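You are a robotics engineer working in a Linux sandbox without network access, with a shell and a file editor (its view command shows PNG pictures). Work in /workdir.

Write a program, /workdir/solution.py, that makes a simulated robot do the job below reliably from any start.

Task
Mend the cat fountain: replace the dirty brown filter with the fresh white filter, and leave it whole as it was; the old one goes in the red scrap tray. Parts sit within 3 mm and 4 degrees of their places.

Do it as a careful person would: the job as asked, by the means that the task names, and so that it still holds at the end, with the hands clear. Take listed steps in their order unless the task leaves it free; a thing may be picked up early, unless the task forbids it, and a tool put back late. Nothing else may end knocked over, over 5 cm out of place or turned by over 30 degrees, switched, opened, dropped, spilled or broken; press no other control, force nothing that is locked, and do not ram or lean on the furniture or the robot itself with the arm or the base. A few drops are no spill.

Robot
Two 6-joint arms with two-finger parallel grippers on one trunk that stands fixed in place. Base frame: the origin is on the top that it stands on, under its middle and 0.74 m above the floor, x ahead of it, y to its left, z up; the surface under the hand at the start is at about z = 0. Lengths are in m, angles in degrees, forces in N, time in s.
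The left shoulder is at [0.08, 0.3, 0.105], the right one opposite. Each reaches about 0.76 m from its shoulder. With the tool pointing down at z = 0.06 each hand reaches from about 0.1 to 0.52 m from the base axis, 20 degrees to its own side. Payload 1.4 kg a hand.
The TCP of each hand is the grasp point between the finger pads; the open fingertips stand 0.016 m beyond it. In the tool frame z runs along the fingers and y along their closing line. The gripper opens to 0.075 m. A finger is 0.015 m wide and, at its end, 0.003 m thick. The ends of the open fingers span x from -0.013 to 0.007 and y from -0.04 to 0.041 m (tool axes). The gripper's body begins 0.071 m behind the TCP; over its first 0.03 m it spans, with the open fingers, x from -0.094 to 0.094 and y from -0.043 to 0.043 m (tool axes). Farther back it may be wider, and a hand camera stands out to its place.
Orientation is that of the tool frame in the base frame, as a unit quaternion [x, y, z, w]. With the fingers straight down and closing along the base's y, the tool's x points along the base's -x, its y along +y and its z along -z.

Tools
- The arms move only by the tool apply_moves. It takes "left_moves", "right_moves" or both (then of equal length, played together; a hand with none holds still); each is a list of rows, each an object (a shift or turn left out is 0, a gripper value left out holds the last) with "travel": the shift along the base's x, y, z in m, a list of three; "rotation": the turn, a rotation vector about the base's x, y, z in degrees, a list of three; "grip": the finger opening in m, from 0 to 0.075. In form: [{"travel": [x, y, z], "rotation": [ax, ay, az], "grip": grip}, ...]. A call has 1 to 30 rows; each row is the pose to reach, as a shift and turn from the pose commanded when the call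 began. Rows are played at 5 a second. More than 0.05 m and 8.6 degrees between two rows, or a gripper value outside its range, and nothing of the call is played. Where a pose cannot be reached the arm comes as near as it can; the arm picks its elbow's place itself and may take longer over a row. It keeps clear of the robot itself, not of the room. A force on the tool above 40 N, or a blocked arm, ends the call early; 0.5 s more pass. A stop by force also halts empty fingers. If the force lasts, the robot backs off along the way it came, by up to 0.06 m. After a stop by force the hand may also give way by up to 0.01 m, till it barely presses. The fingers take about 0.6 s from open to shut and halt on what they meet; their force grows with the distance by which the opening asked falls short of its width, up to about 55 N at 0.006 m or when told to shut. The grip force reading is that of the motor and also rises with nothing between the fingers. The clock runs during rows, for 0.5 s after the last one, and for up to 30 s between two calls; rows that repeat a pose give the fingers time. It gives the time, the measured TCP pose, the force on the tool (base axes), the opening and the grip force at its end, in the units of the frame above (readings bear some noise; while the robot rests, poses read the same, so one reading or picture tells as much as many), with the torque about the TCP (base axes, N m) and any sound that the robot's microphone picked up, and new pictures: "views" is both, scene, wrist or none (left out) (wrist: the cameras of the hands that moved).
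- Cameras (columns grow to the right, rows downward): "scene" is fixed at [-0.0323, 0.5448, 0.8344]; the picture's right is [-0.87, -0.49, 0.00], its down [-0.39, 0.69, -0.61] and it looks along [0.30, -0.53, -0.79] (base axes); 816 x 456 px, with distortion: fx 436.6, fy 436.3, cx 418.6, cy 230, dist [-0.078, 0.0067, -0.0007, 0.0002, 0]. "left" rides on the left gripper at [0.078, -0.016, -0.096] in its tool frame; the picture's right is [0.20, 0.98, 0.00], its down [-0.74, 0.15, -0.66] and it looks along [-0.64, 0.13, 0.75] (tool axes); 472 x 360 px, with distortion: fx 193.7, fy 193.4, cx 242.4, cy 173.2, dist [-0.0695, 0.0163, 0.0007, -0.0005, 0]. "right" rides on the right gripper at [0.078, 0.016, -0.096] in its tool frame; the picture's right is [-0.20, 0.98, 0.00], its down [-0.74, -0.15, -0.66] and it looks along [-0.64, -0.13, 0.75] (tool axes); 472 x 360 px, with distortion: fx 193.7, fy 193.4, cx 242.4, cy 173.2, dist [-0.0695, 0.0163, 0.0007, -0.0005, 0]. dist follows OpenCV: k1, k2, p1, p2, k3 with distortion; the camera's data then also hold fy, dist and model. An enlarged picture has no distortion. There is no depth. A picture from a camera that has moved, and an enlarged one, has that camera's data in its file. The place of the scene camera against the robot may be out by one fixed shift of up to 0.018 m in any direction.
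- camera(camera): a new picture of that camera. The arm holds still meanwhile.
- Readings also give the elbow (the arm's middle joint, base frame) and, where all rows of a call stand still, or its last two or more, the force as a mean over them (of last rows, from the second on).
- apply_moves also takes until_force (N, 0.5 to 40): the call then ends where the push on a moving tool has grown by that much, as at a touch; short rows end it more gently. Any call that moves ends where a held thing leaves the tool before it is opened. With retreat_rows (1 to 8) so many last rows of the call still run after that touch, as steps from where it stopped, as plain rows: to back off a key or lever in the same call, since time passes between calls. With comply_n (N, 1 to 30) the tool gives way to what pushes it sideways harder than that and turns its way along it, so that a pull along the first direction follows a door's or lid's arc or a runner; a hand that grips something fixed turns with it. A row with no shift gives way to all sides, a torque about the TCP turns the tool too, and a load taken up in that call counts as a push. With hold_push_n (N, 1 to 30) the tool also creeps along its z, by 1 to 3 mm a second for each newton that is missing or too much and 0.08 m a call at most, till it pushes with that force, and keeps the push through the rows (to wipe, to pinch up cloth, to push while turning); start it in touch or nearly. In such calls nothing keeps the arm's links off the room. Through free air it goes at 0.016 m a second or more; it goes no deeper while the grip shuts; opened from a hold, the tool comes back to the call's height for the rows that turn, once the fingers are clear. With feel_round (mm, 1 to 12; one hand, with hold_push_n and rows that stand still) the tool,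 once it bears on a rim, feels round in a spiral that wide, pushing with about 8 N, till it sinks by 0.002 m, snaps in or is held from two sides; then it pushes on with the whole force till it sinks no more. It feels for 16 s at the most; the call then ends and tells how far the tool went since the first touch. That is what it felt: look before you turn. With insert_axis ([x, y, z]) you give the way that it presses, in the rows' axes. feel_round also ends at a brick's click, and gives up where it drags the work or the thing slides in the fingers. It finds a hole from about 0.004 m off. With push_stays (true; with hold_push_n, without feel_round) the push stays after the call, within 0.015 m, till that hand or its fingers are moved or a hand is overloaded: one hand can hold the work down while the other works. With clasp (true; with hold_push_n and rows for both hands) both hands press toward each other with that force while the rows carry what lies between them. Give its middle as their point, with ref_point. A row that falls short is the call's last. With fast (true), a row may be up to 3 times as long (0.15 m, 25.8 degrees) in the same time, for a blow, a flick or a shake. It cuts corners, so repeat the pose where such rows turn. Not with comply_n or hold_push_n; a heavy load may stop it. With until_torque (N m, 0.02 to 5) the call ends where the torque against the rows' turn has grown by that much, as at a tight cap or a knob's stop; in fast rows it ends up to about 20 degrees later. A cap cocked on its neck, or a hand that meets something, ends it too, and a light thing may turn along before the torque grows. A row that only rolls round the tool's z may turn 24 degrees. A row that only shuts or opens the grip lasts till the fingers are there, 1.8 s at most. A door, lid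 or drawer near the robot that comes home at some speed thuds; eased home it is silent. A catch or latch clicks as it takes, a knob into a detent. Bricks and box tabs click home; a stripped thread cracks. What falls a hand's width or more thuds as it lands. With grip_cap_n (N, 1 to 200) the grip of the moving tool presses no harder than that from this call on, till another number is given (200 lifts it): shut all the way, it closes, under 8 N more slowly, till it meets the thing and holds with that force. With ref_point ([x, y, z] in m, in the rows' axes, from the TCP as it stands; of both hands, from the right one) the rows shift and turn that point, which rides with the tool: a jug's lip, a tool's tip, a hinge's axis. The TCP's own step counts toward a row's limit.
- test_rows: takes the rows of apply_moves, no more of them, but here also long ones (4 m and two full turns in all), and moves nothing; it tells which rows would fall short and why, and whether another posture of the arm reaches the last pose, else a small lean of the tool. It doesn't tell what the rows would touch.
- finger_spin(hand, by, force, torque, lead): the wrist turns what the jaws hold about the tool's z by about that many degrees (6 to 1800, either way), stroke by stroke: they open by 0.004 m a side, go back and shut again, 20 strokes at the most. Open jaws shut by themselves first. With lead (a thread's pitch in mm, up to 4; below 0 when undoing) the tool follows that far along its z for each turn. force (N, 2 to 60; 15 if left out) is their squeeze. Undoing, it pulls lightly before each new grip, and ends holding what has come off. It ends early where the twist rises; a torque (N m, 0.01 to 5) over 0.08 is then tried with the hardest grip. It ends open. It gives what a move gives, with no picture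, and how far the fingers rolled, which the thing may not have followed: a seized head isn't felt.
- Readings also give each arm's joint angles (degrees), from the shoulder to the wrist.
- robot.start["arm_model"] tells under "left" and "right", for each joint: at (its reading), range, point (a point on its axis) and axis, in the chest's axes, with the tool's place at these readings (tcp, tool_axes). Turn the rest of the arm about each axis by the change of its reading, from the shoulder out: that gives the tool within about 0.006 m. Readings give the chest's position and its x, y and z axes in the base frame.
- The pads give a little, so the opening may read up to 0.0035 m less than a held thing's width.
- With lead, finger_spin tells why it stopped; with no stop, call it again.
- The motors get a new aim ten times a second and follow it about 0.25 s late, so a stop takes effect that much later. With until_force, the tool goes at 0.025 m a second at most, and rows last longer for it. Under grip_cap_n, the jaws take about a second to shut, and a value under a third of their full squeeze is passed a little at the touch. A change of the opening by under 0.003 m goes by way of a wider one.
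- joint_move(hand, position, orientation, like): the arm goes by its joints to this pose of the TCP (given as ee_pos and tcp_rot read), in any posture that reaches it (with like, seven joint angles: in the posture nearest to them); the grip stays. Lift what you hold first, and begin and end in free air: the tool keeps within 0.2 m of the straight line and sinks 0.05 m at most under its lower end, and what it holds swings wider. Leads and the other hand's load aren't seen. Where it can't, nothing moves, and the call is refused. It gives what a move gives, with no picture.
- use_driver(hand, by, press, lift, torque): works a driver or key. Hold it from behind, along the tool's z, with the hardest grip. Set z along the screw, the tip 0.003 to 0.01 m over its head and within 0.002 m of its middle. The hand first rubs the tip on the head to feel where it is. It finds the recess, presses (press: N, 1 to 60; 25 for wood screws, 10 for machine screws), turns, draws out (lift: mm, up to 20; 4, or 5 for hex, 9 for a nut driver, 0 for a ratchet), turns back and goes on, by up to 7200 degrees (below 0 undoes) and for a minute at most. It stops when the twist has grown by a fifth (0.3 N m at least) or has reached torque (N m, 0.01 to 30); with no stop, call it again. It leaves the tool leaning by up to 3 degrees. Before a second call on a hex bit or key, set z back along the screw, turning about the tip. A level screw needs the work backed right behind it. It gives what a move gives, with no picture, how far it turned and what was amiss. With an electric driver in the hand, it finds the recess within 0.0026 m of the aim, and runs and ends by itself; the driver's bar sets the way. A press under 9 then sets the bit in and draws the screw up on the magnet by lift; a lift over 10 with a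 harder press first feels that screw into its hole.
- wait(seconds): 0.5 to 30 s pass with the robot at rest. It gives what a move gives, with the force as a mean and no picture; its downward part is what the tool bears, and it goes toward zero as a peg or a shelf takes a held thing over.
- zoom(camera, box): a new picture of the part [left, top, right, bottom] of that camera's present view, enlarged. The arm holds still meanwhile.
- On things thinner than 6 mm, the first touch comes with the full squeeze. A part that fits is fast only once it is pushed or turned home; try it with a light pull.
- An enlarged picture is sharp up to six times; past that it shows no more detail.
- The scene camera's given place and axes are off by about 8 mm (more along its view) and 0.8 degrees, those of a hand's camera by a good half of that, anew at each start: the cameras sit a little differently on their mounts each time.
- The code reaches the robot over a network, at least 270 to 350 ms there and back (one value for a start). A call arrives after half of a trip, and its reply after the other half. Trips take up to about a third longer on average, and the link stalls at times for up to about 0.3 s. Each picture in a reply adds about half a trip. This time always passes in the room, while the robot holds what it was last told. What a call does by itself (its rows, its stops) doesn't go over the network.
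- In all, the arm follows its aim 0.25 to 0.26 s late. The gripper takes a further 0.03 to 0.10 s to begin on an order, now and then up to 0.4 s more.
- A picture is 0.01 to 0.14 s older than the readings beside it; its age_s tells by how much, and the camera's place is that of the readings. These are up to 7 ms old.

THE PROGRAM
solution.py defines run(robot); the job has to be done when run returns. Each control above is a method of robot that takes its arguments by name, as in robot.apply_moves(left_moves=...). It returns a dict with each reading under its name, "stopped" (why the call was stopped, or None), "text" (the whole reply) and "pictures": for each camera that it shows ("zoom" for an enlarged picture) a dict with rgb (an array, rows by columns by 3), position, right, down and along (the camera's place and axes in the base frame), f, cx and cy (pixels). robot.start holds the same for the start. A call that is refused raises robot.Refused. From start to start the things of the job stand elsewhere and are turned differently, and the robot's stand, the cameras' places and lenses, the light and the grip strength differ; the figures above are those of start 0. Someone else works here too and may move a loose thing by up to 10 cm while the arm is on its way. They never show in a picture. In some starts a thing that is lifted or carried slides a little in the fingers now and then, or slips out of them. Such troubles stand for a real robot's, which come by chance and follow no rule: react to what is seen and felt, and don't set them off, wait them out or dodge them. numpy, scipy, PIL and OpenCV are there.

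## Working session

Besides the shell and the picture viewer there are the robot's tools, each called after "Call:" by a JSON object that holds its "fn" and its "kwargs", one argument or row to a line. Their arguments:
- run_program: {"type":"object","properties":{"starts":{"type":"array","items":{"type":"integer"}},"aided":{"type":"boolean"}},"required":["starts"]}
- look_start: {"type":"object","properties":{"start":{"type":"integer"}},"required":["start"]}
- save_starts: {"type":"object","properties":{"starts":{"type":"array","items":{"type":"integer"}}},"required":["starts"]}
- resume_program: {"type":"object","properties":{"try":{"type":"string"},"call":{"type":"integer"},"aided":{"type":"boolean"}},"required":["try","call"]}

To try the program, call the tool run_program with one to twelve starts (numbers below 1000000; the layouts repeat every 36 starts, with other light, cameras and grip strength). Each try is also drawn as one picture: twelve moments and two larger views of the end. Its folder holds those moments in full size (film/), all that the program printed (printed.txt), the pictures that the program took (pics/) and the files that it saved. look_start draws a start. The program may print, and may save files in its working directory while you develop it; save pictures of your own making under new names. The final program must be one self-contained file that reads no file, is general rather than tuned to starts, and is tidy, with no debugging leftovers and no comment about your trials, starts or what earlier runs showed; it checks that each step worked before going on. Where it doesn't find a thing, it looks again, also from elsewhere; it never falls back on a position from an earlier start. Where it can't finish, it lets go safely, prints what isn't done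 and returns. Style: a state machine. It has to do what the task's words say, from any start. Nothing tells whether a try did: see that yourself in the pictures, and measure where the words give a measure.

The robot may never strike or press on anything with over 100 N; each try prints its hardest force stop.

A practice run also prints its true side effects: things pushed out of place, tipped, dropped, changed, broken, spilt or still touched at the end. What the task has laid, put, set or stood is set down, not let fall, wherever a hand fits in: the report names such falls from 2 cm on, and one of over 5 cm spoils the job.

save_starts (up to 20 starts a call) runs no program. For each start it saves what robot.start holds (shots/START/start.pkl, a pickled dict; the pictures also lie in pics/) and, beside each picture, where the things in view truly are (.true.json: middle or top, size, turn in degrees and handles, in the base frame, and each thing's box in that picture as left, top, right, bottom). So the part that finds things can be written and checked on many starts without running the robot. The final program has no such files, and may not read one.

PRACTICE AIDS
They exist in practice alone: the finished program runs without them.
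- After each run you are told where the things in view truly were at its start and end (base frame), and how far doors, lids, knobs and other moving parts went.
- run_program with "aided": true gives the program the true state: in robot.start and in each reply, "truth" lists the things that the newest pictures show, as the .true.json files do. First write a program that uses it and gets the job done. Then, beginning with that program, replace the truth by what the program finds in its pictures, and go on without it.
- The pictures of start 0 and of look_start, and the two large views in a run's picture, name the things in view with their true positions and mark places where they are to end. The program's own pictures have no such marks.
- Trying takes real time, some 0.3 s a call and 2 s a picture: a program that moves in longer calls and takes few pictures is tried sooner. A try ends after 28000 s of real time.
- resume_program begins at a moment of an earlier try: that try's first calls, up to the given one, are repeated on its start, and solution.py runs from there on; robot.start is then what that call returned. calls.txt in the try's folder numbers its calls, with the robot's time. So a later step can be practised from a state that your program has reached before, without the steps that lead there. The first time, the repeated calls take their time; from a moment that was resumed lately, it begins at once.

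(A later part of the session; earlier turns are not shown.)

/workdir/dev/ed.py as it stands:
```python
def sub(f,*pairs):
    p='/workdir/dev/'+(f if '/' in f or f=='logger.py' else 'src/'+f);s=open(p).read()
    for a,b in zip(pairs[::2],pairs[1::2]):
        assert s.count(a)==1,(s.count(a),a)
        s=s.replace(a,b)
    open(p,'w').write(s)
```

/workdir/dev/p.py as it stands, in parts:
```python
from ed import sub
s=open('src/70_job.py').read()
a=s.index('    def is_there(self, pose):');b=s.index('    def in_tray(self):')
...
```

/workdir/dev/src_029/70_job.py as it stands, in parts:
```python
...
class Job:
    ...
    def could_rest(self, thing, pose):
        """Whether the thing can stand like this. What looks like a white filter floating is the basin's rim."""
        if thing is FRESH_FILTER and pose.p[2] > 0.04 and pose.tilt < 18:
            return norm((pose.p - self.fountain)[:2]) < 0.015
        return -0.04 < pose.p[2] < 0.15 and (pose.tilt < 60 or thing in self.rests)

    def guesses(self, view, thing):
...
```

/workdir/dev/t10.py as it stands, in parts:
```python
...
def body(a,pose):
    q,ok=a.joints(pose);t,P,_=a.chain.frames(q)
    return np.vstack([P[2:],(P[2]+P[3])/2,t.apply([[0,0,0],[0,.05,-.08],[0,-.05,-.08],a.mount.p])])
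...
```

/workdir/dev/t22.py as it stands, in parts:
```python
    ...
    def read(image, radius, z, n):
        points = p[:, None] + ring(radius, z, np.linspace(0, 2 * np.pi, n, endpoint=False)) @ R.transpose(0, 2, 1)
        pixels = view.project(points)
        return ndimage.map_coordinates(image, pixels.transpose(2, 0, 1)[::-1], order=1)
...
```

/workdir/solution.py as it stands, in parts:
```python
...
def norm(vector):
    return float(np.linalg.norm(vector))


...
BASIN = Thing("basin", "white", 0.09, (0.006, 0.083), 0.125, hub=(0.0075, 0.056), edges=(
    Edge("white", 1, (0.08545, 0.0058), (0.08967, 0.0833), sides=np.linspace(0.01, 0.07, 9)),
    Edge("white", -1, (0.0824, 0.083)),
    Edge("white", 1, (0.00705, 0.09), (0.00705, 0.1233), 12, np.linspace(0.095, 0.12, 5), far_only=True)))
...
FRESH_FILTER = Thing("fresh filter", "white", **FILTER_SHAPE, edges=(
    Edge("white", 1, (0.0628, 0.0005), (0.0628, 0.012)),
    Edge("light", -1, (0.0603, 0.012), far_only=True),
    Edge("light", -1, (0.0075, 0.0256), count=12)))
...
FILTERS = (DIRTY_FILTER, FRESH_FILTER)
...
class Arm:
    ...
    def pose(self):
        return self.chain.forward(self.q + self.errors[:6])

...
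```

```bash
cd /workdir/dev; cat src/30_fit.py src/50_calib.py
```

```text
# ---------------------------------------------------------------- measuring a thing in a picture

def match_edges(view, thing, pose, reach, covers):
    """For each visible point of the thing's edges: the point, its normal in the picture, the nearest strong
    edge pixel within reach (m) along that normal, and whether there is one."""
    eye, scale = pose.inverse().apply(view.pose.p), view.scale(pose.p)
    count = int(np.ceil(max(reach * scale, 2.0) * 2))
    steps = np.arange(-count - 4, count + 5) / 2
    edges, hub = thing.edges, Cover(pose, *thing.hub, thing.height)
    if eye[2] < 0:
        edges, hub = thing.edges_below, Cover(pose, thing.hub[0], 0.0, thing.body[0])
    found = [(np.zeros((0, 3)), np.zeros((0, 2)), np.zeros((0, 2)), np.zeros(0, bool))]
    for edge in edges:
        model, tangents, outward = edge.points(eye)
        if len(model) == 0:
            continue
        pixels = view.project(pose.apply(model))
        along = unit(view.project(pose.apply(model + 1e-4 * tangents)) - pixels + 1e-9)
        normals = along[:, ::-1] * [1, -1]
        out = view.project(pose.apply(model + 1e-4 * outward)) - pixels
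        normals *= np.where((normals * out).sum(1) < 0, -1, 1)[:, None]
        on_hub = edge.foot[0] < hub.radius
        if on_hub and edge.sign < 0:
            keep = view.inside(pixels, 4)
        else:
            keep = view.shows(pose.apply(model), covers if on_hub else [hub, *covers], -5 * edge.sign * normals)
        if not keep.any():
            continue
        model, pixels, along, normals = model[keep], pixels[keep], along[keep], normals[keep]
        grid = pixels[:, None] + steps[:, None] * normals[:, None]
        profile = sum(sample(view.channels[edge.colour], grid + k * along[:, None]) for k in (-1, 0, 1)) / 3
        fall = -2 * edge.sign * ndimage.gaussian_filter1d(profile, 1.5, axis=1, order=1)[:, 3:-3]
        summits = (fall[:, 1:-1] >= fall[:, :-2]) & (fall[:, 1:-1] > fall[:, 2:])
        merit = summits * np.sqrt(np.maximum(fall[:, 1:-1], 0)) * np.exp(-(steps[4:-4] / steps[-5]) ** 2 / 2)
        best, rows = merit.argmax(1), np.arange(len(model))
        left, peak, right = (fall[rows, best + k] for k in range(3))
        offset = steps[4:-4][best] + 0.25 * (left - right) / np.minimum(left - 2 * peak + right, -1e-6)
        good = (merit.max(1) > 0) & (peak > 2.5)
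        found.append((model, normals, pixels + np.where(good, offset, 0)[:, None] * normals, good))
    return tuple(np.concatenate(column) for column in zip(*found))


def nudged(pose, x):
    return Pose(pose.p + x[:3], pose.R @ rot(x[3:]))


def adjust(misses, pose, prior, spread, tolerance, noise):
    """A robust Gauss-Newton fit of a pose. misses(pose) are in metres; spread is the prior's, in m and radians."""
    for _ in range(3):
        base = misses(pose)
        J = np.stack([(misses(nudged(pose, 1e-5 * axis)) - base) / 1e-5 for axis in np.eye(6)], 1)
        weights = np.clip(1 - (base / tolerance) ** 2, 0, None) ** 2 / noise ** 2
        drift = np.r_[pose.p - prior.p, rot_vector(prior.R.T @ pose.R)]
        H = J.T @ (J * weights[:, None]) + np.diag(spread ** -2.0)
        pose = nudged(pose, -np.linalg.solve(H, J.T @ (weights * base) + drift / spread ** 2))
    return pose


def fit_outline(view, thing, guess, spread, covers, reach):
    """The pose whose edges fit the picture best, and the share of its visible edge points that it explains."""
    pose, share = guess, 0.0
    while reach > 0.0009:
        model, normals, pixels, good = match_edges(view, thing, pose, reach, covers)
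        if good.sum() < 15:
            return guess, 0.0
        scale = view.scale(pose.p)

        def misses(trial):
            return ((view.project(trial.apply(model[good])) - pixels[good]) * normals[good]).sum(1) / scale

        pose = adjust(misses, pose, guess, spread, max(0.9 * reach, 1.5 / scale), max(0.0008, reach / 2))
        near = 0.0015 if thing is TRAY else 0.0005
        share = (np.abs(misses(pose)) < max(near, 0.8 / scale)).sum() / max(len(good), 40)
        reach *= 0.68
    return pose, share


def dark_dots(view):
    """The middles of the small dark spots that blue surrounds."""
    blue = view.rgb[..., 2]
    around = cv2.morphologyEx(blue, cv2.MORPH_CLOSE, np.ones((33, 33), np.uint8))
    count, labels, boxes, _ = cv2.connectedComponentsWithStats((blue < 0.6 * around).astype(np.uint8))
    dots = []
    for label, (x, y, w, h, _) in enumerate(boxes[1:], 1):
        if max(w, h) > 32 or min(x, y) < 2 or x + w + 2 > view.size[0] or y + h + 2 > view.size[1]:
            continue
        window = np.s_[y - 2:y + h + 2, x - 2:x + w + 2]
        rest = labels[window] != label
        ground = np.median(blue[window][rest])
        if np.percentile(view.channels["blue"][window][rest], 15) > 18 and blue[window][~rest].min() < 0.6 * ground:
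            depth = np.clip(0.9 * ground - blue[window], 1e-6, None)
            dots.append(np.array(ndimage.center_of_mass(depth))[::-1] + [x - 2, y - 2])
    return np.array(dots).reshape(-1, 2)


def likely_rings(view, dots, guess):
    """Poses of the dish to start a fit from: the guess, then those near it whose ring passes by the most dots."""
    yield guess
    radius, z = DISH_HOLES
    middles, rings = np.array(list(product(*[np.arange(-0.09, 0.091, 0.003)] * 2, [0.0]))), []
    for rise in np.arange(-0.06, 0.061, 0.012):
        flat = view.on_plane(dots, guess @ Pose((z + rise) * UP))
        votes = np.exp(-((np.linalg.norm(flat - middles[:, None], axis=-1) - radius) / 0.004) ** 2).sum(1)
        rings.append((votes.max() - 15 * abs(rise), guess @ Pose(middles[votes.argmax()] + rise * UP)))
    yield from (pose for _, pose in sorted(rings, key=lambda each: -each[0])[:5])


def fit_holes(view, dots, guess):
    """The dish's pose from its ring of holes, or None."""
    radius, z = DISH_HOLES
    pose, spread, step = guess, np.array([0.05, 0.05, 0.05, 0.3, 0.3, 0.5]), np.radians(DISH.period)
    for reach in (0.012, 0.006, 0.003, 0.001):
        flat = view.on_plane(dots, pose @ Pose(z * UP))
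        on_ring = np.abs(np.hypot(*flat[:, :2].T) - radius) < reach
        if on_ring.sum() < 6:
            return None
        angles, pixels = np.arctan2(flat[on_ring, 1], flat[on_ring, 0]), dots[on_ring]
        phase = np.angle(np.exp(2j * np.pi * angles / step).sum()) * step / (2 * np.pi)
        model = ring(radius, z, np.round((angles - phase) / step) * step)
        scale = view.scale(pose.p)

        def misses(trial):
            return (view.project(trial.apply(model)) - pixels).ravel() / scale

        pose = adjust(misses, pose.turned(np.degrees(phase)), guess, spread, 2 * reach, 0.0002)
    close = np.linalg.norm(misses(pose).reshape(-1, 2), axis=1) < max(0.0003, 0.5 / scale)
    if close.sum() < max(6, 0.8 * len(close)):
        return None
    return pose.turned(wrap(guess.yaw - pose.yaw) - wrap(guess.yaw - pose.yaw, DISH.period))


def ribs_aligned(view, pose, covers):
    """A filter's pose, turned by the least that lays its x axis along a rib."""
    angles = np.radians(np.arange(360.0))
    points = pose.apply(np.stack([ring(r, 0.0115, angles) for r in np.linspace(0.032, 0.054, 12)]))
    light = sample(view.channels["light"], view.project(points))
    shown = view.shows(points, [*covers, Cover(pose, 0.019, 0.0, 0.028)])
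    change = (ndimage.gaussian_filter1d(light, 0.7, axis=1, order=1, mode="wrap") * shown).sum(0)
    lines = np.sqrt(np.abs(change) / np.maximum(shown.sum(0), 6))
    folded = ndimage.gaussian_filter1d(lines.reshape(6, 60).sum(0), 2.5, mode="wrap")
    return pose.turned(wrap(folded.argmax(), 60))


def measure(view, thing, guess, rough=False, covers=(), turned=True):
    """The thing's pose as the picture shows it, or None. A rough guess may be centimetres off, and turned too."""
    if thing is DISH:
        dots = dark_dots(view)
        starts = likely_rings(view, dots, guess) if len(dots) >= 6 else ()
        return next(filter(None, (fit_holes(view, dots, start) for start in starts)), None)
    reach = min(0.02, thing.radius / 3.5) if rough else 0.007
    shift, rise, lean = {BASIN: (0.03, 0.002, 0.007), TRAY: (0.03, 0.007, 0.025)}.get(
        thing, (0.04, 0.03, 0.2) if rough else (0.01, 0.005, 0.04))
    spread = np.array([shift, shift, rise, lean, lean, 0.3 if thing in (DAISY, TRAY) else 1e-4])
    turns = {DAISY: (0, 15, -15), TRAY: range(0, 180, 20)}.get(thing, (0,)) if rough and turned else (0,)
    depths = (0.0, -0.007, 0.007) if thing is FRESH_FILTER else (0.0,)
    starts = [guess.turned(turn).shifted(depth * unit(guess.p - view.pose.p)) for turn, depth in product(turns, depths)]
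    looks = [thing, thing.in_shade()] if thing in FILTERS else [thing]
    fits = [fit_outline(view, look, start, spread, covers, reach) for look, start in product(looks, starts)]
    # Three sides of the tray also fit a tray that lies crosswise, but at a wrong height.
    pose, share = max(fits, key=lambda fit: fit[1] - 10 * (thing is TRAY) * abs(fit[0].p[2] - guess.p[2]))
    if thing not in FILTERS:
        return pose if share >= 0.6 else None
    # A disc that is tilted the other way about the line of sight has the same outline, but not the same bore.
    twin = Pose(pose.p, rot(np.pi * unit(view.pose.p - pose.p)) @ pose.R)
    twins = [fit_outline(view, look, twin, spread, covers, reach) for look in looks if rough and 0.4 < share < 0.9]
    for fit, share in sorted([(pose, share), *twins], key=lambda fit: -fit[1]):
        bore = match_edges(view, replace(thing, edges=thing.edges[-1:]), fit, 0.001, ())[3]
        if share >= 0.6 and (bore.sum() >= 10 or fit is pose and fit.tilt < 10):
            return ribs_aligned(view, fit, covers)
    return None


# ---------------------------------------------------------------- searching the table

CELL = 0.004
TABLE = np.stack(np.meshgrid(np.arange(-0.1, 0.72, CELL), np.arange(-0.8, 0.8, CELL), [0.0], indexing="ij"), -1)[:, :, 0]


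def from_above(view, image, z, covers=()):
    """An image of the view laid out on the table's grid at a height; 0 where the view doesn't show it."""
    points = TABLE + z * UP
    return sample(image, view.project(points)) * view.shows(points, covers)


def ring_mean(image, inner, outer):
    steps = np.arange(-np.ceil(outer / CELL), np.ceil(outer / CELL) + 1) * CELL
    distance = np.hypot(*np.meshgrid(steps, steps))
    kernel = ((distance >= inner) & (distance <= outer)).astype(np.float32)
    return cv2.filter2D(image.astype(np.float32), -1, kernel / kernel.sum(), borderType=cv2.BORDER_CONSTANT)


def peaks(score, points, least, apart):
    """The indices of up to three best scores whose points lie apart."""
    found = []
    while len(found) < 3 and score.max(initial=0.0) > least:
        found.append(np.unravel_index(score.argmax(), score.shape))
        score = score * (np.linalg.norm(points - points[found[-1]], axis=-1) > apart)
    return found


def search(view, thing, z, covers=()):
    """Places where a patch of the thing's colour and size stands at a height, with a score for each."""
    radius, *heights = thing.patch or (thing.radius, *thing.body)
    signs = view.masks[thing.colour] - view.masks["wood"]
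    patch = np.minimum(*(from_above(view, signs, z + height, covers) for height in heights))
    score = ring_mean(patch, 0.0, 0.95 * radius) - 1.5 * ring_mean(patch > 0, 1.1 * radius, 1.1 * radius + 0.02)
    return [(float(score[best]), at_height(TABLE[best], z)) for best in peaks(score, TABLE, 0.2, 1.2 * thing.radius)]


def search_on_edge(view, thing, fountain):
    """The likeliest poses of a filter that stands on its edge by the basin or in it, its hub outward."""
    distance, azimuth, twist, tilt = (each.ravel() for each in np.meshgrid(
        np.arange(0.015, 0.17, 0.007), np.arange(0, 360, 3), np.arange(-45, 46, 15), np.arange(45, 91, 15)))
    R = Rotation.from_euler("ZYZ", np.c_[azimuth + twist, tilt, -azimuth - twist], degrees=True).as_matrix()
    floor = np.where(distance < 0.075, thing.seat, 0.0)
    p = fountain + ring(distance, floor + thing.radius * np.sin(np.radians(tilt)), np.radians(azimuth))
    facing = (unit(view.pose.p - p) * R[:, :, 2]).sum(1) > 0.4
    p, R = p[facing], R[facing]

    def around(image, radius, z):
        points = p[:, None] + ring(radius, z, np.radians(np.arange(0, 360, 15))) @ R.transpose(0, 2, 1)
        return ndimage.map_coordinates(image, view.project(points).transpose(2, 0, 1)[::-1], order=1)

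    def strength(step):
        return np.sqrt(np.clip(step / 36, 0, 1)).mean(1)

    light, colour = (cv2.GaussianBlur(view.channels[name], (0, 0), 1.0) for name in ("light", thing.colour))
    score = (around(view.masks["white" if thing is FRESH_FILTER else "warm"], 0.045, 0.012).mean(1)
             + strength(np.abs(around(colour, 0.059, 0.012) - around(colour, 0.068, 0.009)))
             - strength(np.abs(around(colour, 0.05, 0.012) - around(colour, 0.041, 0.012)))
             + 0.7 * strength(around(light, 0.012, 0.026) - around(light, 0.0, 0.026)))
    return [Pose(p[best], R[best]) for best in peaks(score, p, 1.7, 0.015)]


def free_room(views):
    """For each cell of the table's grid, how far bare wood reaches round it. Joints tell the floor from wood."""
    seen = blocked = np.zeros(TABLE.shape[:2], bool)
    for view in views:
        light = cv2.GaussianBlur(view.channels["light"], (0, 0), 0.7)
        joints = cv2.morphologyEx(light, cv2.MORPH_BLACKHAT, np.ones((7, 7), np.uint8)) > 0.2 * light
        other = cv2.dilate((joints | (view.masks["warm"] == 0)).astype(np.float32), np.ones((2, 2), np.uint8))
        clear = 1 - cv2.dilate(view.masks["gripper"], np.ones((9, 9), np.uint8))
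        seen = seen | (from_above(view, clear, 0.0) > 0.5)
        blocked = blocked | (from_above(view, other * clear, 0.0) > 0.3)
    return cv2.distanceTransform(np.pad(seen & ~blocked, 1).astype(np.uint8), cv2.DIST_L2, 5)[1:-1, 1:-1] * CELL


# ---------------------------------------------------------------- calibration

def finger_tips(views, tool, opening):
    """The middle between the open fingers' tips in the tool's axes, or None. The views are taken against different
    backgrounds, so only the fingers are dark in all of them; the tool's pose is that of the last."""
    brightness = np.max([view.rgb.max(2) + np.ptp(view.rgb, axis=2) for view in views], axis=0)
    view, pixels = views[-1], []
    along, across = np.meshgrid(np.arange(-18, 18, 0.1), np.arange(-14, 14, 0.1), indexing="ij")
    apart = opening + 0.003
    for sign in (-1, 1):
        tip = TIP_CORNER + [0, sign * apart / 2, 0]
        middle, beyond = view.project(tool.apply([tip, tip + 0.002 * UP]))
        axis = unit(beyond - middle) * view.scale(tool.apply(tip)) * 1e-3
        grid = middle + along[..., None] * axis + across[..., None] * [-axis[1], axis[0]]
        patch = sample(brightness, grid)
        dark = patch < (np.percentile(patch, 3) + np.percentile(patch, 70)) / 2
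        labels = cv2.connectedComponents(dark.astype(np.uint8))[1]
        finger = labels == np.bincount(labels[0], minlength=2)[1:].argmax() + 1
        rows = np.nonzero(finger.sum(1) > 12)[0]
        end = rows[-1] if len(rows) > 60 else len(patch)
        cut_off = end > len(patch) - 5 or finger[end - 15:, [0, -1]].any()
        if cut_off or (finger[[end - 15, end - 30, end - 60]].sum(1) > [72, 92, 140]).any():
            return None
        pixels.append(grid[end, int(round(np.nonzero(finger[end - 15:end + 1])[1].mean()))])
    rays = view.rays(pixels) @ tool.R
    depths = np.linalg.lstsq(np.c_[-rays[0], rays[1]], [0, apart, 0], rcond=None)[0]
    tips = rays * depths[:, None]
    if norm(tips[1] - tips[0] - [0, apart, 0]) > 0.002:
        return None
    return tool.inverse().apply(view.pose.p) + tips.mean(0)


class Calibration:
    """Finds both arms' joint offsets and camera mounts from views of the fingertips and of the resting dish."""

    SPREAD = np.array([2.0, 1.5, 3.0, 3.0, 2.0, 2.0, 5.0, 5.0, 5.0, 0.4, 0.4, 0.4])

    def __init__(self, arms):
        self.arms, self.shifts, self.sightings = arms, {}, []
        for arm in arms:
            arm.errors = np.zeros(12)

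    def add_tips(self, arm, tips):
        arm.errors[6:9] = self.shifts[arm] = 1e3 * (TIP_CORNER - tips)

    def add_dish(self, arm, dish):
        """Takes the dish as the arm's camera sees it now. Returns its corrected pose, and whether all views agree."""
        seen = arm.camera_pose(arm.q, arm.errors).inverse() @ dish
        self.sightings.append((arm, arm.q, seen))
        fit = least_squares(self.misses, np.concatenate([each.errors for each in self.arms]),
                            max_nfev=8, loss="soft_l1", f_scale=3)
        for each, errors in zip(self.arms, fit.x.reshape(-1, 12)):
            each.errors = errors.copy()
        return arm.camera_pose(arm.q, arm.errors) @ seen, np.abs(fit.fun).max() < 7

    def misses(self, x):
        errors = dict(zip(self.arms, x.reshape(-1, 12)))
        poses = [arm.camera_pose(q, errors[arm]) @ seen for arm, q, seen in self.sightings]
        places = np.array([[*pose.p[:2], wrap(pose.yaw - poses[0].yaw, DISH.period)] for pose in poses])
        return np.concatenate(
            [errors[arm] / self.SPREAD for arm in self.arms]
            + [(errors[arm][6:9] - shift) / 0.4 for arm, shift in self.shifts.items()]
            + [np.r_[(pose.p[2] - DISH.seat) / 0.001, np.degrees(pose.R[:2, 2]) / 0.15] for pose in poses]
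            + [((places - places.mean(0)) / [0.001, 0.001, 0.2]).ravel()])
```

```bash
cd /workdir/dev; cat src/40_arm.py src/60_plan.py; cat logger.py inj.sh
```

```text
# ---------------------------------------------------------------- arms

OPEN = 0.075
TIP_CORNER = np.array([0.0035, 0.0, 0.016])     # in the tool's axes, between the fingertips' corners that the camera sees
FINGERS = np.array([[0.0, y, z] for y in (-0.05, 0.05) for z in (-0.005, 0.035)])
PINCH = np.array([0.0, 0.0, 0.010])             # the point between the fingers by which parts are held
HAND = np.array([[x, y, z]                      # points of the hand; its fingers flare on the side away from the camera
                 for far, near, z in ((-0.04, 0.015, -0.01), (-0.062, 0.02, -0.03), (-0.092, 0.025, -0.05),
                                      (-0.094, 0.094, -0.08))
                 for x, y in product(np.linspace(far, near, 9), np.linspace(-0.044, 0.044, 5))])
DEAD_BAND = np.array([0.34, 0.85, 0.52, 0.62, 0.68, 0.58])   # degrees that friction holds each joint back
TRAVEL_HEIGHT = 0.19                            # the empty hand passes over the whole fountain at this height
LOOKOUTS = (0, -55, 55, 100)                    # directions in which a hand looks over the table; > 0 is its own side


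class Trouble(Exception):
    """Something didn't go as it should."""


class Arm:
    """One arm with its camera. Its poses are true ones: the readings corrected by the calibration."""

    def __init__(self, robot, side):
        self.robot, self.side = robot, side
        start = robot.start
        self.chain = Chain(start["arm_model"][side], np.array(start["chest position"]))
        self.base = at_height(self.chain.points[0], 0.0)
        self.errors = np.zeros(12)          # joint offsets (degrees), camera shift (mm) and turn (degrees)
        self.q = self.chain.zero
        self.take(start)
        self.q_command = self.q
        self.heard = ""
        self.sag = np.zeros(6)              # the middle of each joint's dead band
        self.lens = View(start["pictures"][side])
        self.mount = self.reading.inverse() @ self.lens.pose

    def take(self, reply):
        """Takes the readings of a reply."""
        side = self.side
        self.reading = Pose(reply[side + "_ee_pos"], Rotation.from_quat(reply[side + "_tcp_rot"]).as_matrix())
        self.q = self.chain.inverse(self.reading, self.q)[0]
        self.opening = reply[side + "_gripper_width"]

    @property
    def pose(self):
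        return self.chain.forward(self.q + self.errors[:6])

    def camera_pose(self, q, errors):
        mount = Pose(self.mount.p + 1e-3 * errors[6:9], rot(np.radians(errors[9:])) @ self.mount.R)
        return self.chain.forward(q + errors[:6]) @ mount

    def azimuth(self, point):
        return float(np.degrees(np.arctan2(point[1] - self.base[1], point[0] - self.base[0])))

    def radius(self, point):
        return norm(point[:2] - self.base[:2])

    def within(self, point, near, far):
        """The nearest point whose distance from the arm's base lies between the two."""
        return at_height(self.base + np.clip(self.radius(point), near, far) * heading(self.azimuth(point)), point[2])

    def stance(self, point, lean, spin=0.0):
        """The tool at a point, its fingers leaning away from the arm's base, then turned about the vertical."""
        return Pose(point, rot_z(self.azimuth(point) + spin) @ rot([0, -np.radians(lean), 0]) @ np.diag([-1, 1, -1]))

    def easy_stance(self, point, least=15.0, spin=0.0):
        """The stance with the smallest lean that the arm reaches, or None."""
        stances = (self.stance(point, lean, spin) for lean in np.arange(least, least + 30, 2))
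        return next((stance for stance in stances if self.joints(stance)[1]), None)

    def lookout(self, direction):
        return self.easy_stance(self.base + 0.18 * heading(direction * np.sign(self.base[1])) + 0.21 * UP)

    def joints(self, pose, near=None):
        """The readings that give a true pose, and whether they are well within reach."""
        if near is None:
            near = np.array([self.azimuth(pose.p) * self.chain.axes[0, 2], 0, 100, 60, 90, 0])
        q, found = self.chain.inverse(pose, near + self.errors[:6])
        q = q - self.errors[:6]
        low, high = self.chain.limits.T
        return q, found and bool((q > low + 4).all() and (q < high - 4).all() and q[2] > 28)

    def balls(self, q):
        """Middles and radii of balls that enclose the arm from the elbow on."""
        tool, joints, _ = self.chain.frames(q)
        hand = tool.apply([[0, 0.05, -0.08], [0, -0.05, -0.08], self.mount.p, [0, 0, 0]])
        return np.vstack([joints[2:], joints[2:4].mean(0), hand]), np.array([0.07] * 5 + [0.05] * 3 + [0.04])

    def clearance(self, pose, other, postures):
        """The least gap between this arm at a pose and the other arm in any of its postures."""
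        middles, radii = self.balls(self.joints(pose)[0])
        return min((np.linalg.norm(middles[:, None] - others, axis=-1) - radii[:, None] - other_radii).min()
                   for others, other_radii in map(other.balls, postures))

    def row(self, q):
        last, pose = self.chain.forward(self.q_command), self.chain.forward(q)
        return {"travel": (pose.p - last.p).tolist(), "rotation": np.degrees(rot_vector(pose.R @ last.R.T)).tolist()}

    def permits(self, poses, other=None, postures=()):
        """Whether the robot's own check lets the arm go through these poses, and the other through its postures."""
        moves = {}
        for arm, path in ((self, [self.joints(pose)[0] for pose in poses]), (other, postures)):
            if path:
                stages = np.linspace([arm.q, *path[:-1]], path, 6, axis=1)[:, 1:].reshape(-1, 6)
                moves[arm.side + "_moves"] = [arm.row(q) for q in stages]
        return "every row is in reach" in self.robot.test_rows(**moves)["text"]

    def send(self, commands, grip=None):
        """Plays a list of joint commands."""
        stages = []
        for last, q in zip([self.q_command, *commands], commands):
            a, b = self.chain.forward(last), self.chain.forward(q)
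            count = int(max(norm(b.p - a.p) / 0.043, a.angle_to(b) / 7.5)) + 1
            stages += list(np.linspace(last, q, count + 1)[1:])
        for first in range(0, len(stages), 30):
            batch = stages[first:first + 30]
            rows = [self.row(q) for q in batch]
            if grip is not None:
                rows[0]["grip"] = float(np.clip(grip, 0.0, OPEN))
            reply = self.robot.apply_moves(**{self.side + "_moves": rows})
            self.take(reply)
            self.heard += str(reply.get("heard", ""))
            self.q_command = batch[-1]
            if reply["stopped"]:
                self.q_command, self.sag = self.q, np.zeros(6)
            elif "out of reach" in reply["text"]:       # the command then stays where the arm has got to
                self.q_command = self.q + np.clip(batch[-1] - self.q, self.sag - DEAD_BAND, self.sag + DEAD_BAND)
            if reply["stopped"] or norm(self.reading.p - self.chain.forward(batch[-1]).p) > 0.05:
                raise Trouble(f"the {self.side} arm was stopped ({reply['stopped'] or 'it fell short'})")

    def play(self, path, grip=None, free=True):
        """Runs through a list of joint readings, each joint's command leading by its dead band.
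        A move in free air also shows where the middle of each dead band lies."""
        lead = np.clip((self.q_command - self.q - self.sag) / DEAD_BAND, -1, 1)
        commands, before = [], self.q
        for last, q in zip([before, *path], path):
            lead = np.clip(lead + (q - last) / 0.06, -1, 1)
            commands.append(np.clip(q + self.sag + lead * DEAD_BAND, *self.chain.limits.T))
        self.send(commands + commands[-1:], grip)
        if free:
            lag = self.q_command - self.q
            followed = (np.abs(self.q - before) > 0.25) & (np.abs(lead) == 1)
            self.sag = self.sag + 0.35 * followed * (lag - lead * DEAD_BAND - self.sag)
            self.sag = np.clip(self.sag, lag - 1.15 * DEAD_BAND, lag + 1.15 * DEAD_BAND)

    def move(self, *poses, step=0.03, grip=None, free=True):
        """Moves in straight lines through true poses."""
        path = [self.q]
        for last, pose in zip([self.pose, *poses], poses):
            count = int(max(norm(pose.p - last.p) / step, last.angle_to(pose) / 4.5)) + 1
            for i in range(count):
                path.append(self.joints(last.toward(pose, (i + 1) / count), path[-1])[0])
        if norm(self.chain.forward(path[-1] + self.errors[:6]).p - poses[-1].p) > 0.002:
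            raise Trouble(f"the {self.side} arm doesn't reach so far")
        self.play(path[1:], grip, free)

    def raised(self, pose, height):
        """The pose at that height at least, drawn in toward the base if the arm is too short for it."""
        point = at_height(pose.p, max(pose.p[2], height))
        poses = [Pose(self.within(point, 0.0, self.radius(point) - pull), pose.R) for pull in np.arange(0, 0.1, 0.01)]
        return next((each for each in poses if self.joints(each)[1]), poses[0])

    def travel(self, goal, height=TRAVEL_HEIGHT, grip=None):
        """Goes up to a height, over to the goal without cutting close by the arm's base, and down."""
        if self.pose.tilt < 115:
            self.swing(self.lookout(0))
        here = self.pose
        if norm(goal.p - here.p) < 0.008 and here.angle_to(goal) < 2 and grip is None:
            return
        start, end = self.raised(here, height), self.raised(goal, height)
        near = min(0.21, self.radius(start.p), self.radius(end.p))
        way = [start.toward(end, share) for share in np.linspace(0, 1, int(norm(end.p - start.p) / 0.056) + 2)]
        self.move(*[Pose(self.within(pose.p, near, np.inf), pose.R) for pose in way], goal, grip=grip)

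    def swing(self, goal, grip=None):
        """Goes to a pose by turning all joints evenly."""
        self.play(list(np.linspace(self.q, self.joints(goal)[0], 20)[1:]), grip)

    def go_home(self):
        self.travel(self.lookout(0))

    def settle(self, pose, within=0.001):
        for _ in range(4):
            if norm(self.pose.p - pose.p) < within:
                break
            self.move(pose, step=0.01)

    def lower(self, goal, stage=0.012):
        """Sinks to a pose in short stages, and no farther once something bears the tool, which then stalls and lags
        more than friction explains. The soft joints keep the push to a few newtons. Returns whether it met something."""
        start = self.pose
        count = int(norm(goal.p - start.p) / stage) + 1
        for i in range(count):
            aim, before = start.toward(goal, (i + 1) / count), self.pose.p[2]
            self.move(aim, step=0.004, free=False)
            stalled = before - self.pose.p[2] < 0.5 * (start.p[2] - goal.p[2]) / count
            if stalled and self.pose.p[2] - aim.p[2] > max(0.007, 0.075 * self.radius(aim.p) ** 2):
                return True
        return False

    def relax(self):
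        """Takes the push off what the tool bears on."""
        self.play([self.q], free=False)

    def grip(self, opening):
        self.send([self.q_command] * 5, opening)

    def look(self, points=None):
        """A new picture of the hand's camera, enlarged to the points if there are any."""
        self.lens.pose = self.camera_pose(self.q, self.errors)
        if points is None:
            picture = self.robot.camera(camera=self.side)["pictures"][self.side]
        else:
            pixels = np.clip(self.lens.project(points), 0, self.lens.size - 1)
            middle, span = (pixels.max(0) + pixels.min(0)) / 2, np.ptp(pixels, axis=0) + 10
            half = np.clip((span / self.lens.size).max(), 1 / 6, 1) * self.lens.size / 2
            middle = np.clip(middle, half, self.lens.size - half)
            box = [int(round(value)) for value in np.r_[middle - half, middle + half]]
            picture = self.robot.zoom(camera=self.side, box=box)["pictures"]["zoom"]
        view = View(picture)
        self.q = self.chain.inverse(view.pose @ self.mount.inverse(), self.q)[0]
        view.pose = self.camera_pose(self.q, self.errors)
        return view


# ---------------------------------------------------------------- planning

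CARRY_HEIGHT = 0.14     # a carried part's foot passes over the pipe at this height
ASIDE, IN_TRAY, ON_PIPE = "aside", "into the tray", "onto the pipe"


def gripping(arm, part, pose, lean, spin):
    """The tool's pose that holds the part by its hub, tilted as the part is."""
    pinch = pose.apply(part.grip * UP)
    R = pose.R @ rot_z(-pose.yaw) @ arm.stance(pinch, lean, spin).R
    return Pose(pinch - R @ PINCH, R)


def keeps_clear(tool, fountain):
    """Whether the hand stays off the table, the basin's wall and the dish's edge."""
    hand = tool.apply(HAND) - fountain
    on_wall = (np.abs(np.hypot(*hand[:, :2].T) - BASIN.radius + 0.005) < 0.014) & (hand[:, 2] < 0.1)
    return hand[:, 2].min() > 0.003 and not on_wall.any()


def off_the_wall(part, pose, fountain):
    """The nearest place from which a part outside the basin can rise past its wall."""
    distance = norm((pose.p - fountain)[:2])
    lacking = np.clip(BASIN.radius + part.radius + 0.012 - distance, 0.0, 0.04) * (distance > BASIN.radius)
    return pose.p + lacking * at_height(pose.p - fountain, 0.0) / max(distance, BASIN.radius)


def plan_grip(arm, part, pose, goal, fountain, destination):
    """The easiest way for the arm to take the part from its pose to the goal, or None: the part's pose in the
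    tool's axes, and the goal, turned as it suits (on the pipe by the part's period, elsewhere any way)."""
    @lru_cache(maxsize=None)
    def fits(end, lean, spin, margin):
        low, high = (gripping(arm, part, each, lean, spin) for each in (end, end.level(CARRY_HEIGHT)))
        if not (keeps_clear(low, fountain) and arm.joints(high)[1] and arm.joints(low)[1]):
            return False
        return arm.permits([high, low, low.shifted(-margin * heading(arm.azimuth(low.p)))])

    turn_free, leans = destination != ON_PIPE, (15, 11, 19, 7, 23, 27, 31) + (37, 43) * (destination == ASIDE)
    swing = arm.azimuth(goal.p) - arm.azimuth(pose.p)
    first, step = (swing, 10.0) if turn_free else (wrap(goal.yaw - pose.yaw), part.period)
    options = []
    for lean, spin, periods in product(leans, range(-60, 61, 10), range(-9, 10)):
        turn = first + periods * step
        goal_spin = 5 * round(wrap(spin + turn - swing) / 5)
        if abs(goal_spin) <= 60:
            unlike_before = periods != 0 and part is not FRESH_FILTER and not turn_free
            cost = abs(lean - 15) + 0.15 * abs(spin) + 0.25 * abs(goal_spin) + 20 * unlike_before
            options.append((cost, lean, spin, goal_spin, turn))
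    for margin, (_, lean, spin, goal_spin, turn) in product((0.025, 0.008), sorted(options)):
        if fits(pose, lean, spin, margin) and fits(goal, lean, goal_spin, margin):
            return gripping(arm, part, pose, lean, spin).inverse() @ pose, Pose(goal.p, rot_z(pose.yaw + turn))
    return None


def drawn_back(tool, by=0.04):
    return tool @ Pose(-by * UP)


def spare_grips(part):
    """The part's poses in the tool's axes when the daisy is held by its stem or a filter by its rim, and that width."""
    if part is DAISY:
        pinches, width = [Pose(0.005 * UP, rot([0.0, -np.radians(lean), 0.0])) for lean in (15, 25, 35, 45)], 0.021
    else:
        pinches, width = [Pose([0.054, 0.0, 0.006], rot([0.0, -np.pi / 2, 0.0])).turned(a) for a in (90, -90)], 0.012
    tools = (Pose(np.zeros(3), rot_z(turn)) @ pinch @ Pose(-PINCH) for pinch in pinches for turn in range(0, 360, 15))
    return [tool.inverse() for tool in tools], width


def plan_pick_up(arm, part, pose, fountain):
    """How the arm takes a part that lies on edge or upside down, or None: the part's pose in the tool's axes,
    and its pose when lifted."""
    def fits(each):
        tool = each @ in_hand.inverse()
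        return keeps_clear(tool, fountain) and arm.joints(tool)[1] and arm.joints(drawn_back(tool))[1]

    clear, easy = off_the_wall(part, pose, fountain), arm.stance(pose.p, 15)
    outward = np.cross(heading(arm.azimuth(pose.p)), UP)
    for in_hand in sorted(spare_grips(part)[0], key=lambda each: easy.angle_to(pose @ each.inverse())):
        if (pose @ in_hand.inverse()).tilt > 120 and fits(pose):
            tipped = (Pose(at_height(clear, 0.0), rot(angle * outward) @ pose.R) for angle in np.arange(0, 0.9, 0.1))
            highs = (each.shifted((CARRY_HEIGHT - part.bounds(each, 0.0)[:, 2].min()) * UP) for each in tipped)
            high = next(filter(fits, highs), None)
            low, inward = pose @ in_hand.inverse(), -0.02 * heading(arm.azimuth(pose.p))
            if high and arm.permits([high @ in_hand.inverse(), low, low.shifted(inward), drawn_back(low).shifted(inward)]):
                return in_hand, high
    return None


def plan_meeting(giver, in_hand, taker, hold):
    """The part's pose in which one hand offers its hub to the other, and by how much the taker's hold
    (the part's pose in its tool's axes) is turned round the hub; or None."""
    middle, options = (giver.base + taker.base) / 2 + [0.24, 0.0, 0.3], []
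    for lean, spin, roll in product(range(45, 106, 15), range(-45, 46, 15), range(-90, 91, 30)):
        tool = giver.stance(middle, lean, spin).turned(roll)
        for turn in range(0, 360, 30) if giver.joints(tool)[1] else ():
            taking = (tool @ in_hand).turned(turn) @ hold.inverse()
            strains = giver.stance(middle, 70).angle_to(tool), taker.stance(middle, 60).angle_to(taking)
            options.append((np.hypot(*strains), tool, taking, turn))
    for _, tool, taking, turn in sorted(options, key=lambda option: option[0])[:500]:
        gap = np.linalg.norm(tool.apply(HAND)[:, None] - taking.apply(HAND), axis=-1).min()
        path = [drawn_back(taking, 0.06), taking]
        if gap > 0.016 and all(taker.joints(each)[1] for each in path):
            if taker.permits(path, giver, [giver.joints(tool)[0]] * 2):
                return tool @ in_hand, -turn
    return None


def watch_pose(arm, fountain, other, postures):
    """Where the arm's camera best sees the basin and a part over it from the side, past its own fingers,
    while it stays clear of the other arm in the given postures."""
    sights, outward, options = BASIN.bounds(Pose(fountain), 0.0), np.sign(arm.base[1]), []
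    for distance, turn in product((0.17, 0.2, 0.23, 0.27), range(-40, 81, 20)):
        point = fountain - distance * heading(arm.azimuth(fountain) - outward * turn) + 0.26 * UP
        for lean, spin, roll in product(range(19, 56, 4), (0, 30), range(-45, 91, 15)):
            pose = arm.stance(arm.within(point, 0.15, 0.42), lean, -outward * spin).turned(outward * roll)
            arm.lens.pose = pose @ arm.mount
            pixels = arm.lens.project(sights) / arm.lens.size
            astray = np.abs(pixels - np.clip(pixels, 0.02, [0.98, 0.42])).max()
            awkward = 0.3 * abs(turn - 5) + abs(lean - 35) + 0.3 * spin + 0.2 * abs(roll)
            if astray < 0.2:
                options.append((400 * astray + 100 * distance + awkward, (distance, turn), pose))
    barred = set()
    for _, place, pose in sorted(options, key=lambda option: option[0]):
        if place not in barred and arm.joints(pose)[1] and arm.clearance(pose, other, postures) > 0.035:
            if arm.permits([pose.shifted([0.0, -0.012 * outward, 0.0])] * len(postures), other, postures):
                return pose
            barred.add(place)
    raise Trouble(f"the {arm.side} hand finds no room to watch the basin")


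def parking_spot(arm, part, room, fountain):
    """The best place on bare table for the part, or None. The dish gets the first choice."""
    from_base, from_fountain = TABLE - arm.base, TABLE - fountain
    radius, distance = np.linalg.norm(from_base, axis=-1), np.linalg.norm(from_fountain, axis=-1)
    past_fountain = np.abs(np.cross(unit(from_base), fountain - arm.base)[..., 2]) < 0.17
    usable = (radius > 0.235) & (radius < 0.43) & (distance > 0.24) & (from_base[..., 0] > 0) & ~past_fountain
    cost = 0.3 * distance + np.abs(radius - 0.29) + 2 * np.maximum(from_fountain[..., 0] - 0.03, 0)
    for each in (DISH, part):
        spare = room - each.radius
        merit = np.where(usable & (spare > 0.025), 4 * np.minimum(spare, 0.06) - cost, -np.inf)
        spot = TABLE[np.unravel_index(merit.argmax(), merit.shape)] if merit.max() > -np.inf else None
        if each is part:
            return spot
        if spot is not None:
            room = np.minimum(room, np.linalg.norm(TABLE - spot, axis=-1) - each.radius - 0.025)


# ================================================================ development only
import pickle, traceback
np.set_printoptions(suppress=True, linewidth=200, precision=1)
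LOG = []; OUT = open('log.txt', 'w'); CTX = dict(state='', truth={}, calls=0, time=0)
def say(*a): print(*a, file=OUT, flush=True)
def ps(p): return 'None' if not p else '%s tilt %.1f yaw %.1f' % (p.p * 1e3, p.tilt, p.yaw)
TN = {'basin': 'fountain basin', 'dish': 'blue fountain dish', 'daisy': 'daisy spout', 'fresh filter': 'fresh white filter', 'dirty filter': 'dirty brown filter', 'tray': 'red scrap tray'}
def tr(name):
    t = CTX['truth'].get(TN[name])
    return '' if not t else '  [true %s z %s tilt %s yaw %s]' % ([round(1e3 * c) for c in t['centre'][:2]], round(1e3 * t['foot_top_z'][0]), t['tilt'], t['yaw'])
class Spy:
    def __init__(self, robot): self.r = robot; self.start = robot.start; self.Refused = robot.Refused
    def __getattr__(self, name):
        def call(**k):
            r = getattr(self.r, name)(**k); CTX['calls'] += 1; CTX['time'] = r.get('time_s', CTX['time'])
            if 'truth' in r and name in ('camera', 'zoom'): CTX['truth'] = {t['name']: t for t in r['truth'] if 'centre' in t}
            odd = [l for l in r['text'].split('\n') if not l.startswith(('left_', 'right_', 'chest', 'time', 'head pan', 'left joints allow', 'right joints allow'))]
            if name == 'apply_moves' and (r.get('stopped') or odd): say('   !!', name, r.get('stopped'), '|', ' / '.join(odd)[:400], '|', r.get('heard'))
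            if name == 'apply_moves' and CTX['state'] == 'press': say('   force', [r[k[:-5] + 'ft_force'] for k in k], [r[k[:-5] + 'ee_pos'] for k in k])
            if name == 'test_rows' and 'every row' not in r['text']: say('   test:', r['text'][:200])
            return r
        return call
_look = Arm.look
def look(self, points=None):
    v = _look(self, points); v.n = len(LOG); t = self.pose
    LOG.append(dict(tag='%d %s' % (v.n, CTX['state']), side=self.side, rgb=cv2.imencode('.png', v.rgb.astype(np.uint8))[1].ravel(), K=v.K, dist=v.dist, p=v.pose.p, R=v.pose.R, tp=t.p, tR=t.R, w=self.opening, truth=CTX['truth'], fits=[], zoom=points is not None))
    return v
Arm.look = look
_measure = measure
def measure(view, thing, guess, rough=False, covers=(), turned=True):
    p = _measure(view, thing, guess, rough, covers, turned)
    LOG[view.n]['fits'].append(dict(name=thing.name, guess=(guess.p, guess.R), rough=rough, covers=[(c.pose.p, c.pose.R, c.radius, c.low, c.high) for c in covers], pose=p and (p.p, p.R)))
    say('   #%d %s %s%s: %s%s%s' % (view.n, LOG[view.n]['side'][0], thing.name, '~' * rough, ps(p), ' d=%s' % ((p.p - guess.p) * 1e3) if p else ' guess %s' % (guess.p * 1e3), tr(thing.name)))
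    return p
def _wrap(cls, name, show):
    f = getattr(cls, name)
    def g(self, *a, **k):
        r = f(self, *a, **k); say(show(self, a, r)); return r
    setattr(cls, name, g)
def _state(name):
    f = getattr(Job, name)
    def g(self):
        CTX['state'] = name
        say('%s %s  call %d t=%.0f' % (name.upper(), self.todo and (self.part.name, self.destination), CTX['calls'], CTX['time']))
        if name == 'plan' and len(self.todo) <= STOP_AT: return State.DONE
        try: return f(self)
        except Exception as e: say('  TROUBLE', repr(e)); raise
    setattr(Job, name, g)
for s in State:
    if s is not State.DONE: _state(s.name.lower())
_wrap(Calibration, 'add_dish', lambda s, a, r: '   cal %s %s worst %.1f' % (a[0].side, a[0].errors, np.abs(s.misses(np.concatenate([x.errors for x in s.arms]))).max()))
_wrap(Calibration, 'add_tips', lambda s, a, r: '   tips %s %s' % (a[0].side, a[0].errors[6:9]))
_wrap(Job, 'on_pipe_axis', lambda s, a, r: '  => %s' % ps(r))
_lower = Arm.lower; _move = Arm.move; LAG = []
def move(self, *a, **k):
    _move(self, *a, **k); LAG.append(round(1e3 * (self.pose.p[2] - a[-1].p[2]), 1))
def lower(self, goal, *a):
    LAG.clear(); r = _lower(self, goal, *a); say('   lower r=%.2f: %s off %s lags %s' % (self.radius(goal.p), r, (self.pose.p - goal.p) * 1e3, list(map(float, LAG)))); return r
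Arm.move, Arm.lower = move, lower
_watch = watch_pose
def watch_pose(arm, fountain, other, postures):
    r = _watch(arm, fountain, other, postures); say('   watch', arm.side, (r.p - fountain) * 100, 'gap %.3f' % arm.clearance(r, other, postures)); return r
_wrap(Arm, 'grip', lambda s, a, r: '   grip %.4f -> %.4f' % (a[0], s.opening))
_plan = plan_grip
def plan_grip(arm, part, pose, goal, *a):
    r = _plan(arm, part, pose, goal, *a)
    say('   plan', arm.side, r and ('lean %.0f' % (180 - r[0].tilt), ps(r[1]), 'r %.2f %.2f' % (arm.radius(pose.p), arm.radius(goal.p))))
    return r
_turn = plan_pick_up; _meet = plan_meeting
def plan_pick_up(arm, part, pose, *a):
    r = _turn(arm, part, pose, *a); say('   pick plan', arm.side, r and ('tool tilt %.0f' % (180 - (pose @ r[0].inverse()).tilt), 'in hand %.0f' % r[0].tilt, ps(r[1]))); return r
def plan_meeting(*a):
    r = _meet(*a); say('   meeting', r and (ps(r[0]), r[0].R[:, 2], r[1])); return r
INJECT = None; STOP_AT = -1
#INJ
def arm_injection(job, spy):
    """opens the fingers once in chosen steps, where the part is a chosen distance from the fountain's axis"""
    import zlib
    rng = np.random.default_rng(zlib.crc32(np.asarray(spy.start['pictures']['scene']['rgb']).tobytes()) + INJECT['seed'])
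    plan = {n: rng.uniform(*INJECT['range'][STEPS[6 - n][0].name[:3]]) for n in INJECT['steps'](rng)}
    if INJECT.get('stop'): globals()['STOP_AT'] = min(plan) - 1
    say('injections', plan); real = spy.r.apply_moves
    def apply_moves(**k):
        key = job.arm.side + '_moves'; n = len(job.todo)
        if job.holding and n in plan and CTX['state'] in ('carry', 'aim') and key in k and job.todo[0] in STEPS:
            rows = k[key]; d = [norm((job.held_pose.p + r['travel'] - job.fountain)[:2]) for r in rows]
            for i in range(len(rows) - 1):
                if min(d[i:i + 2]) <= plan[n] <= max(d[i:i + 2]):
                    t = (plan[n] - d[i]) / (d[i + 1] - d[i]); j = max(i + int(round(t)) - 1, 0)
                    rows[j]['grip'] = job.part.width + 0.008
                    rows += [dict(rows[-1]) for _ in range(min(30, j + 6) - len(rows))]
                    if j + 4 >= len(rows): del rows[j]['grip']; break
                    rows[j + 4]['grip'] = 0.0
                    say('  INJECT', job.part.name, 'd=%.3f' % plan.pop(n)); break
        return real(**k)
    class Wrapped:
        def __getattr__(s, name): return apply_moves if name == 'apply_moves' else getattr(robot_, name)
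    robot_ = spy.r; spy.r = Wrapped()
def run(robot):
    try:
        spy = Spy(robot); job = Job(spy)
        if INJECT: arm_injection(job, spy)
        job.run()
    except Exception: say(traceback.format_exc()); raise
    finally: say('END call %d t=%.0f pictures %d' % (CTX['calls'], CTX['time'], len(LOG))); pickle.dump(LOG, open('log.pkl', 'wb'))
#!/bin/bash
# dev build with slip injection: inj.sh SEED STEPS_EXPR [extra]
cd /workdir; dev/mk.sh >/dev/null
python3 - "$1" "$2" "$3" <<'P'
import sys
s=open('/workdir/solution.py').read()
s=s.replace('#INJ',"INJECT = dict(seed=%s, steps=lambda rng: %s, range=dict(dai=(0.01,0.13),dis=(0.01,0.17),dir=(0.01,0.14),fre=(0.01,0.14)))\n%s"%tuple(sys.argv[1:4]))
open('/workdir/solution.py','w').write(s)
P
python3 -m py_compile solution.py
```

```bash
cd /workdir/dev; cat ed.py; python3 - <<'P'
from ed import sub
sub('src/70_job.py', '''        if thing is FRESH_FILTER and pose.p[2] > 0.04 and pose.tilt < 18:
            return norm((pose.p - self.fountain)[:2]) < 0.015
        return -0.04 < pose.p[2] < 0.15 and (pose.tilt < 60 or thing in self.rests)
''', '''        if thing in FILTERS:
            off_axis, z = norm((pose.p - self.fountain)[:2]), pose.p[2]
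            if off_axis < 0.07 and z < thing.seat - 0.015:
                return False
            if thing is FRESH_FILTER and z > 0.04 and pose.tilt < 18:
                return off_axis < 0.015 or off_axis > 0.06 and abs(z - BASIN.body[1]) < 0.006
        return -0.04 < pose.p[2] < 0.15 and (pose.tilt < 60 or thing in self.rests)
''')
P
cat > lint.py <<'P'
import ast, sys, re, builtins
src = open('/workdir/solution.py').read(); tree = ast.parse(src)
for i, l in enumerate(src.split('\n'), 1):
    if len(l) > 120: print('long', i, len(l), l.strip()[:70])
    if l != l.rstrip(): print('trailing', i)
if '\n\n\n\n' in src: print('too many blank lines at', [src[:m.start()].count('\n') for m in re.finditer('\n\n\n\n', src)])
loads = {n.id for n in ast.walk(tree) if isinstance(n, ast.Name) and isinstance(n.ctx, ast.Load)}
attrs = {n.attr for n in ast.walk(tree) if isinstance(n, ast.Attribute) and isinstance(n.ctx, ast.Load)}
for n in tree.body:
    names = []
    if isinstance(n, (ast.FunctionDef, ast.ClassDef)): names = [n.name]
    elif isinstance(n, ast.Assign): names = [x.id for t in n.targets for x in ast.walk(t) if isinstance(x, ast.Name)]
    elif isinstance(n, (ast.Import, ast.ImportFrom)): names = [(a.asname or a.name) for a in n.names]
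    for x in names:
        if x not in loads: print('unused global', x)
    if isinstance(n, ast.ClassDef):
        for m in n.body:
            if isinstance(m, ast.FunctionDef) and m.name not in attrs and not m.name.startswith('__') and m.name.upper() not in src: print('unused method', n.name, m.name)
for n in ast.walk(tree):
    if isinstance(n, ast.Attribute) and isinstance(n.ctx, ast.Store) and n.attr not in attrs: print('attr never read', n.attr, n.lineno)
    if isinstance(n, ast.FunctionDef):
        st = {x.id for x in ast.walk(n) if isinstance(x, ast.Name) and isinstance(x.ctx, ast.Store)} | {a.arg for a in n.args.args}
        ld = {x.id for x in ast.walk(n) if isinstance(x, ast.Name) and isinstance(x.ctx, ast.Load)}
        for x in st - ld - {'_', 'self'}: print('unused local', n.name, x)
alld = {x.id for x in ast.walk(tree) if isinstance(x, ast.Name) and isinstance(x.ctx, ast.Store)} | {a.arg for x in ast.walk(tree) if isinstance(x, ast.arguments) for a in x.args + ([x.vararg] if x.vararg else []) + x.kwonlyargs} | {x.name for x in ast.walk(tree) if isinstance(x, (ast.FunctionDef, ast.ClassDef, ast.ExceptHandler))} | {(a.asname or a.name) for x in ast.walk(tree) if isinstance(x, (ast.Import, ast.ImportFrom)) for a in x.names}
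print('undefined', loads - alld - set(dir(builtins)))
P
./mk.sh final; python3 lint.py
```

```text
def sub(f,*pairs):
    p='/workdir/dev/'+(f if '/' in f or f=='logger.py' else 'src/'+f);s=open(p).read()
    for a,b in zip(pairs[::2],pairs[1::2]):
        assert s.count(a)==1,(s.count(a),a)
        s=s.replace(a,b)
    open(p,'w').write(s)
1651 solution.py
long 536 121 TABLE = np.stack(np.meshgrid(np.arange(-0.1, 0.72, CELL), np.arange(-0
long 611 122 TIP_CORNER = np.array([0.0035, 0.0, 0.016])     # in the tool's axes, 
long 797 121 more than friction explains. The soft joints keep the push to a few ne
long 982 123 if high and arm.permits([high @ in_hand.inverse(), low, low.shifted(in
too many blank lines at [146]
unused global run
unused local dark_dots count
undefined set()
```

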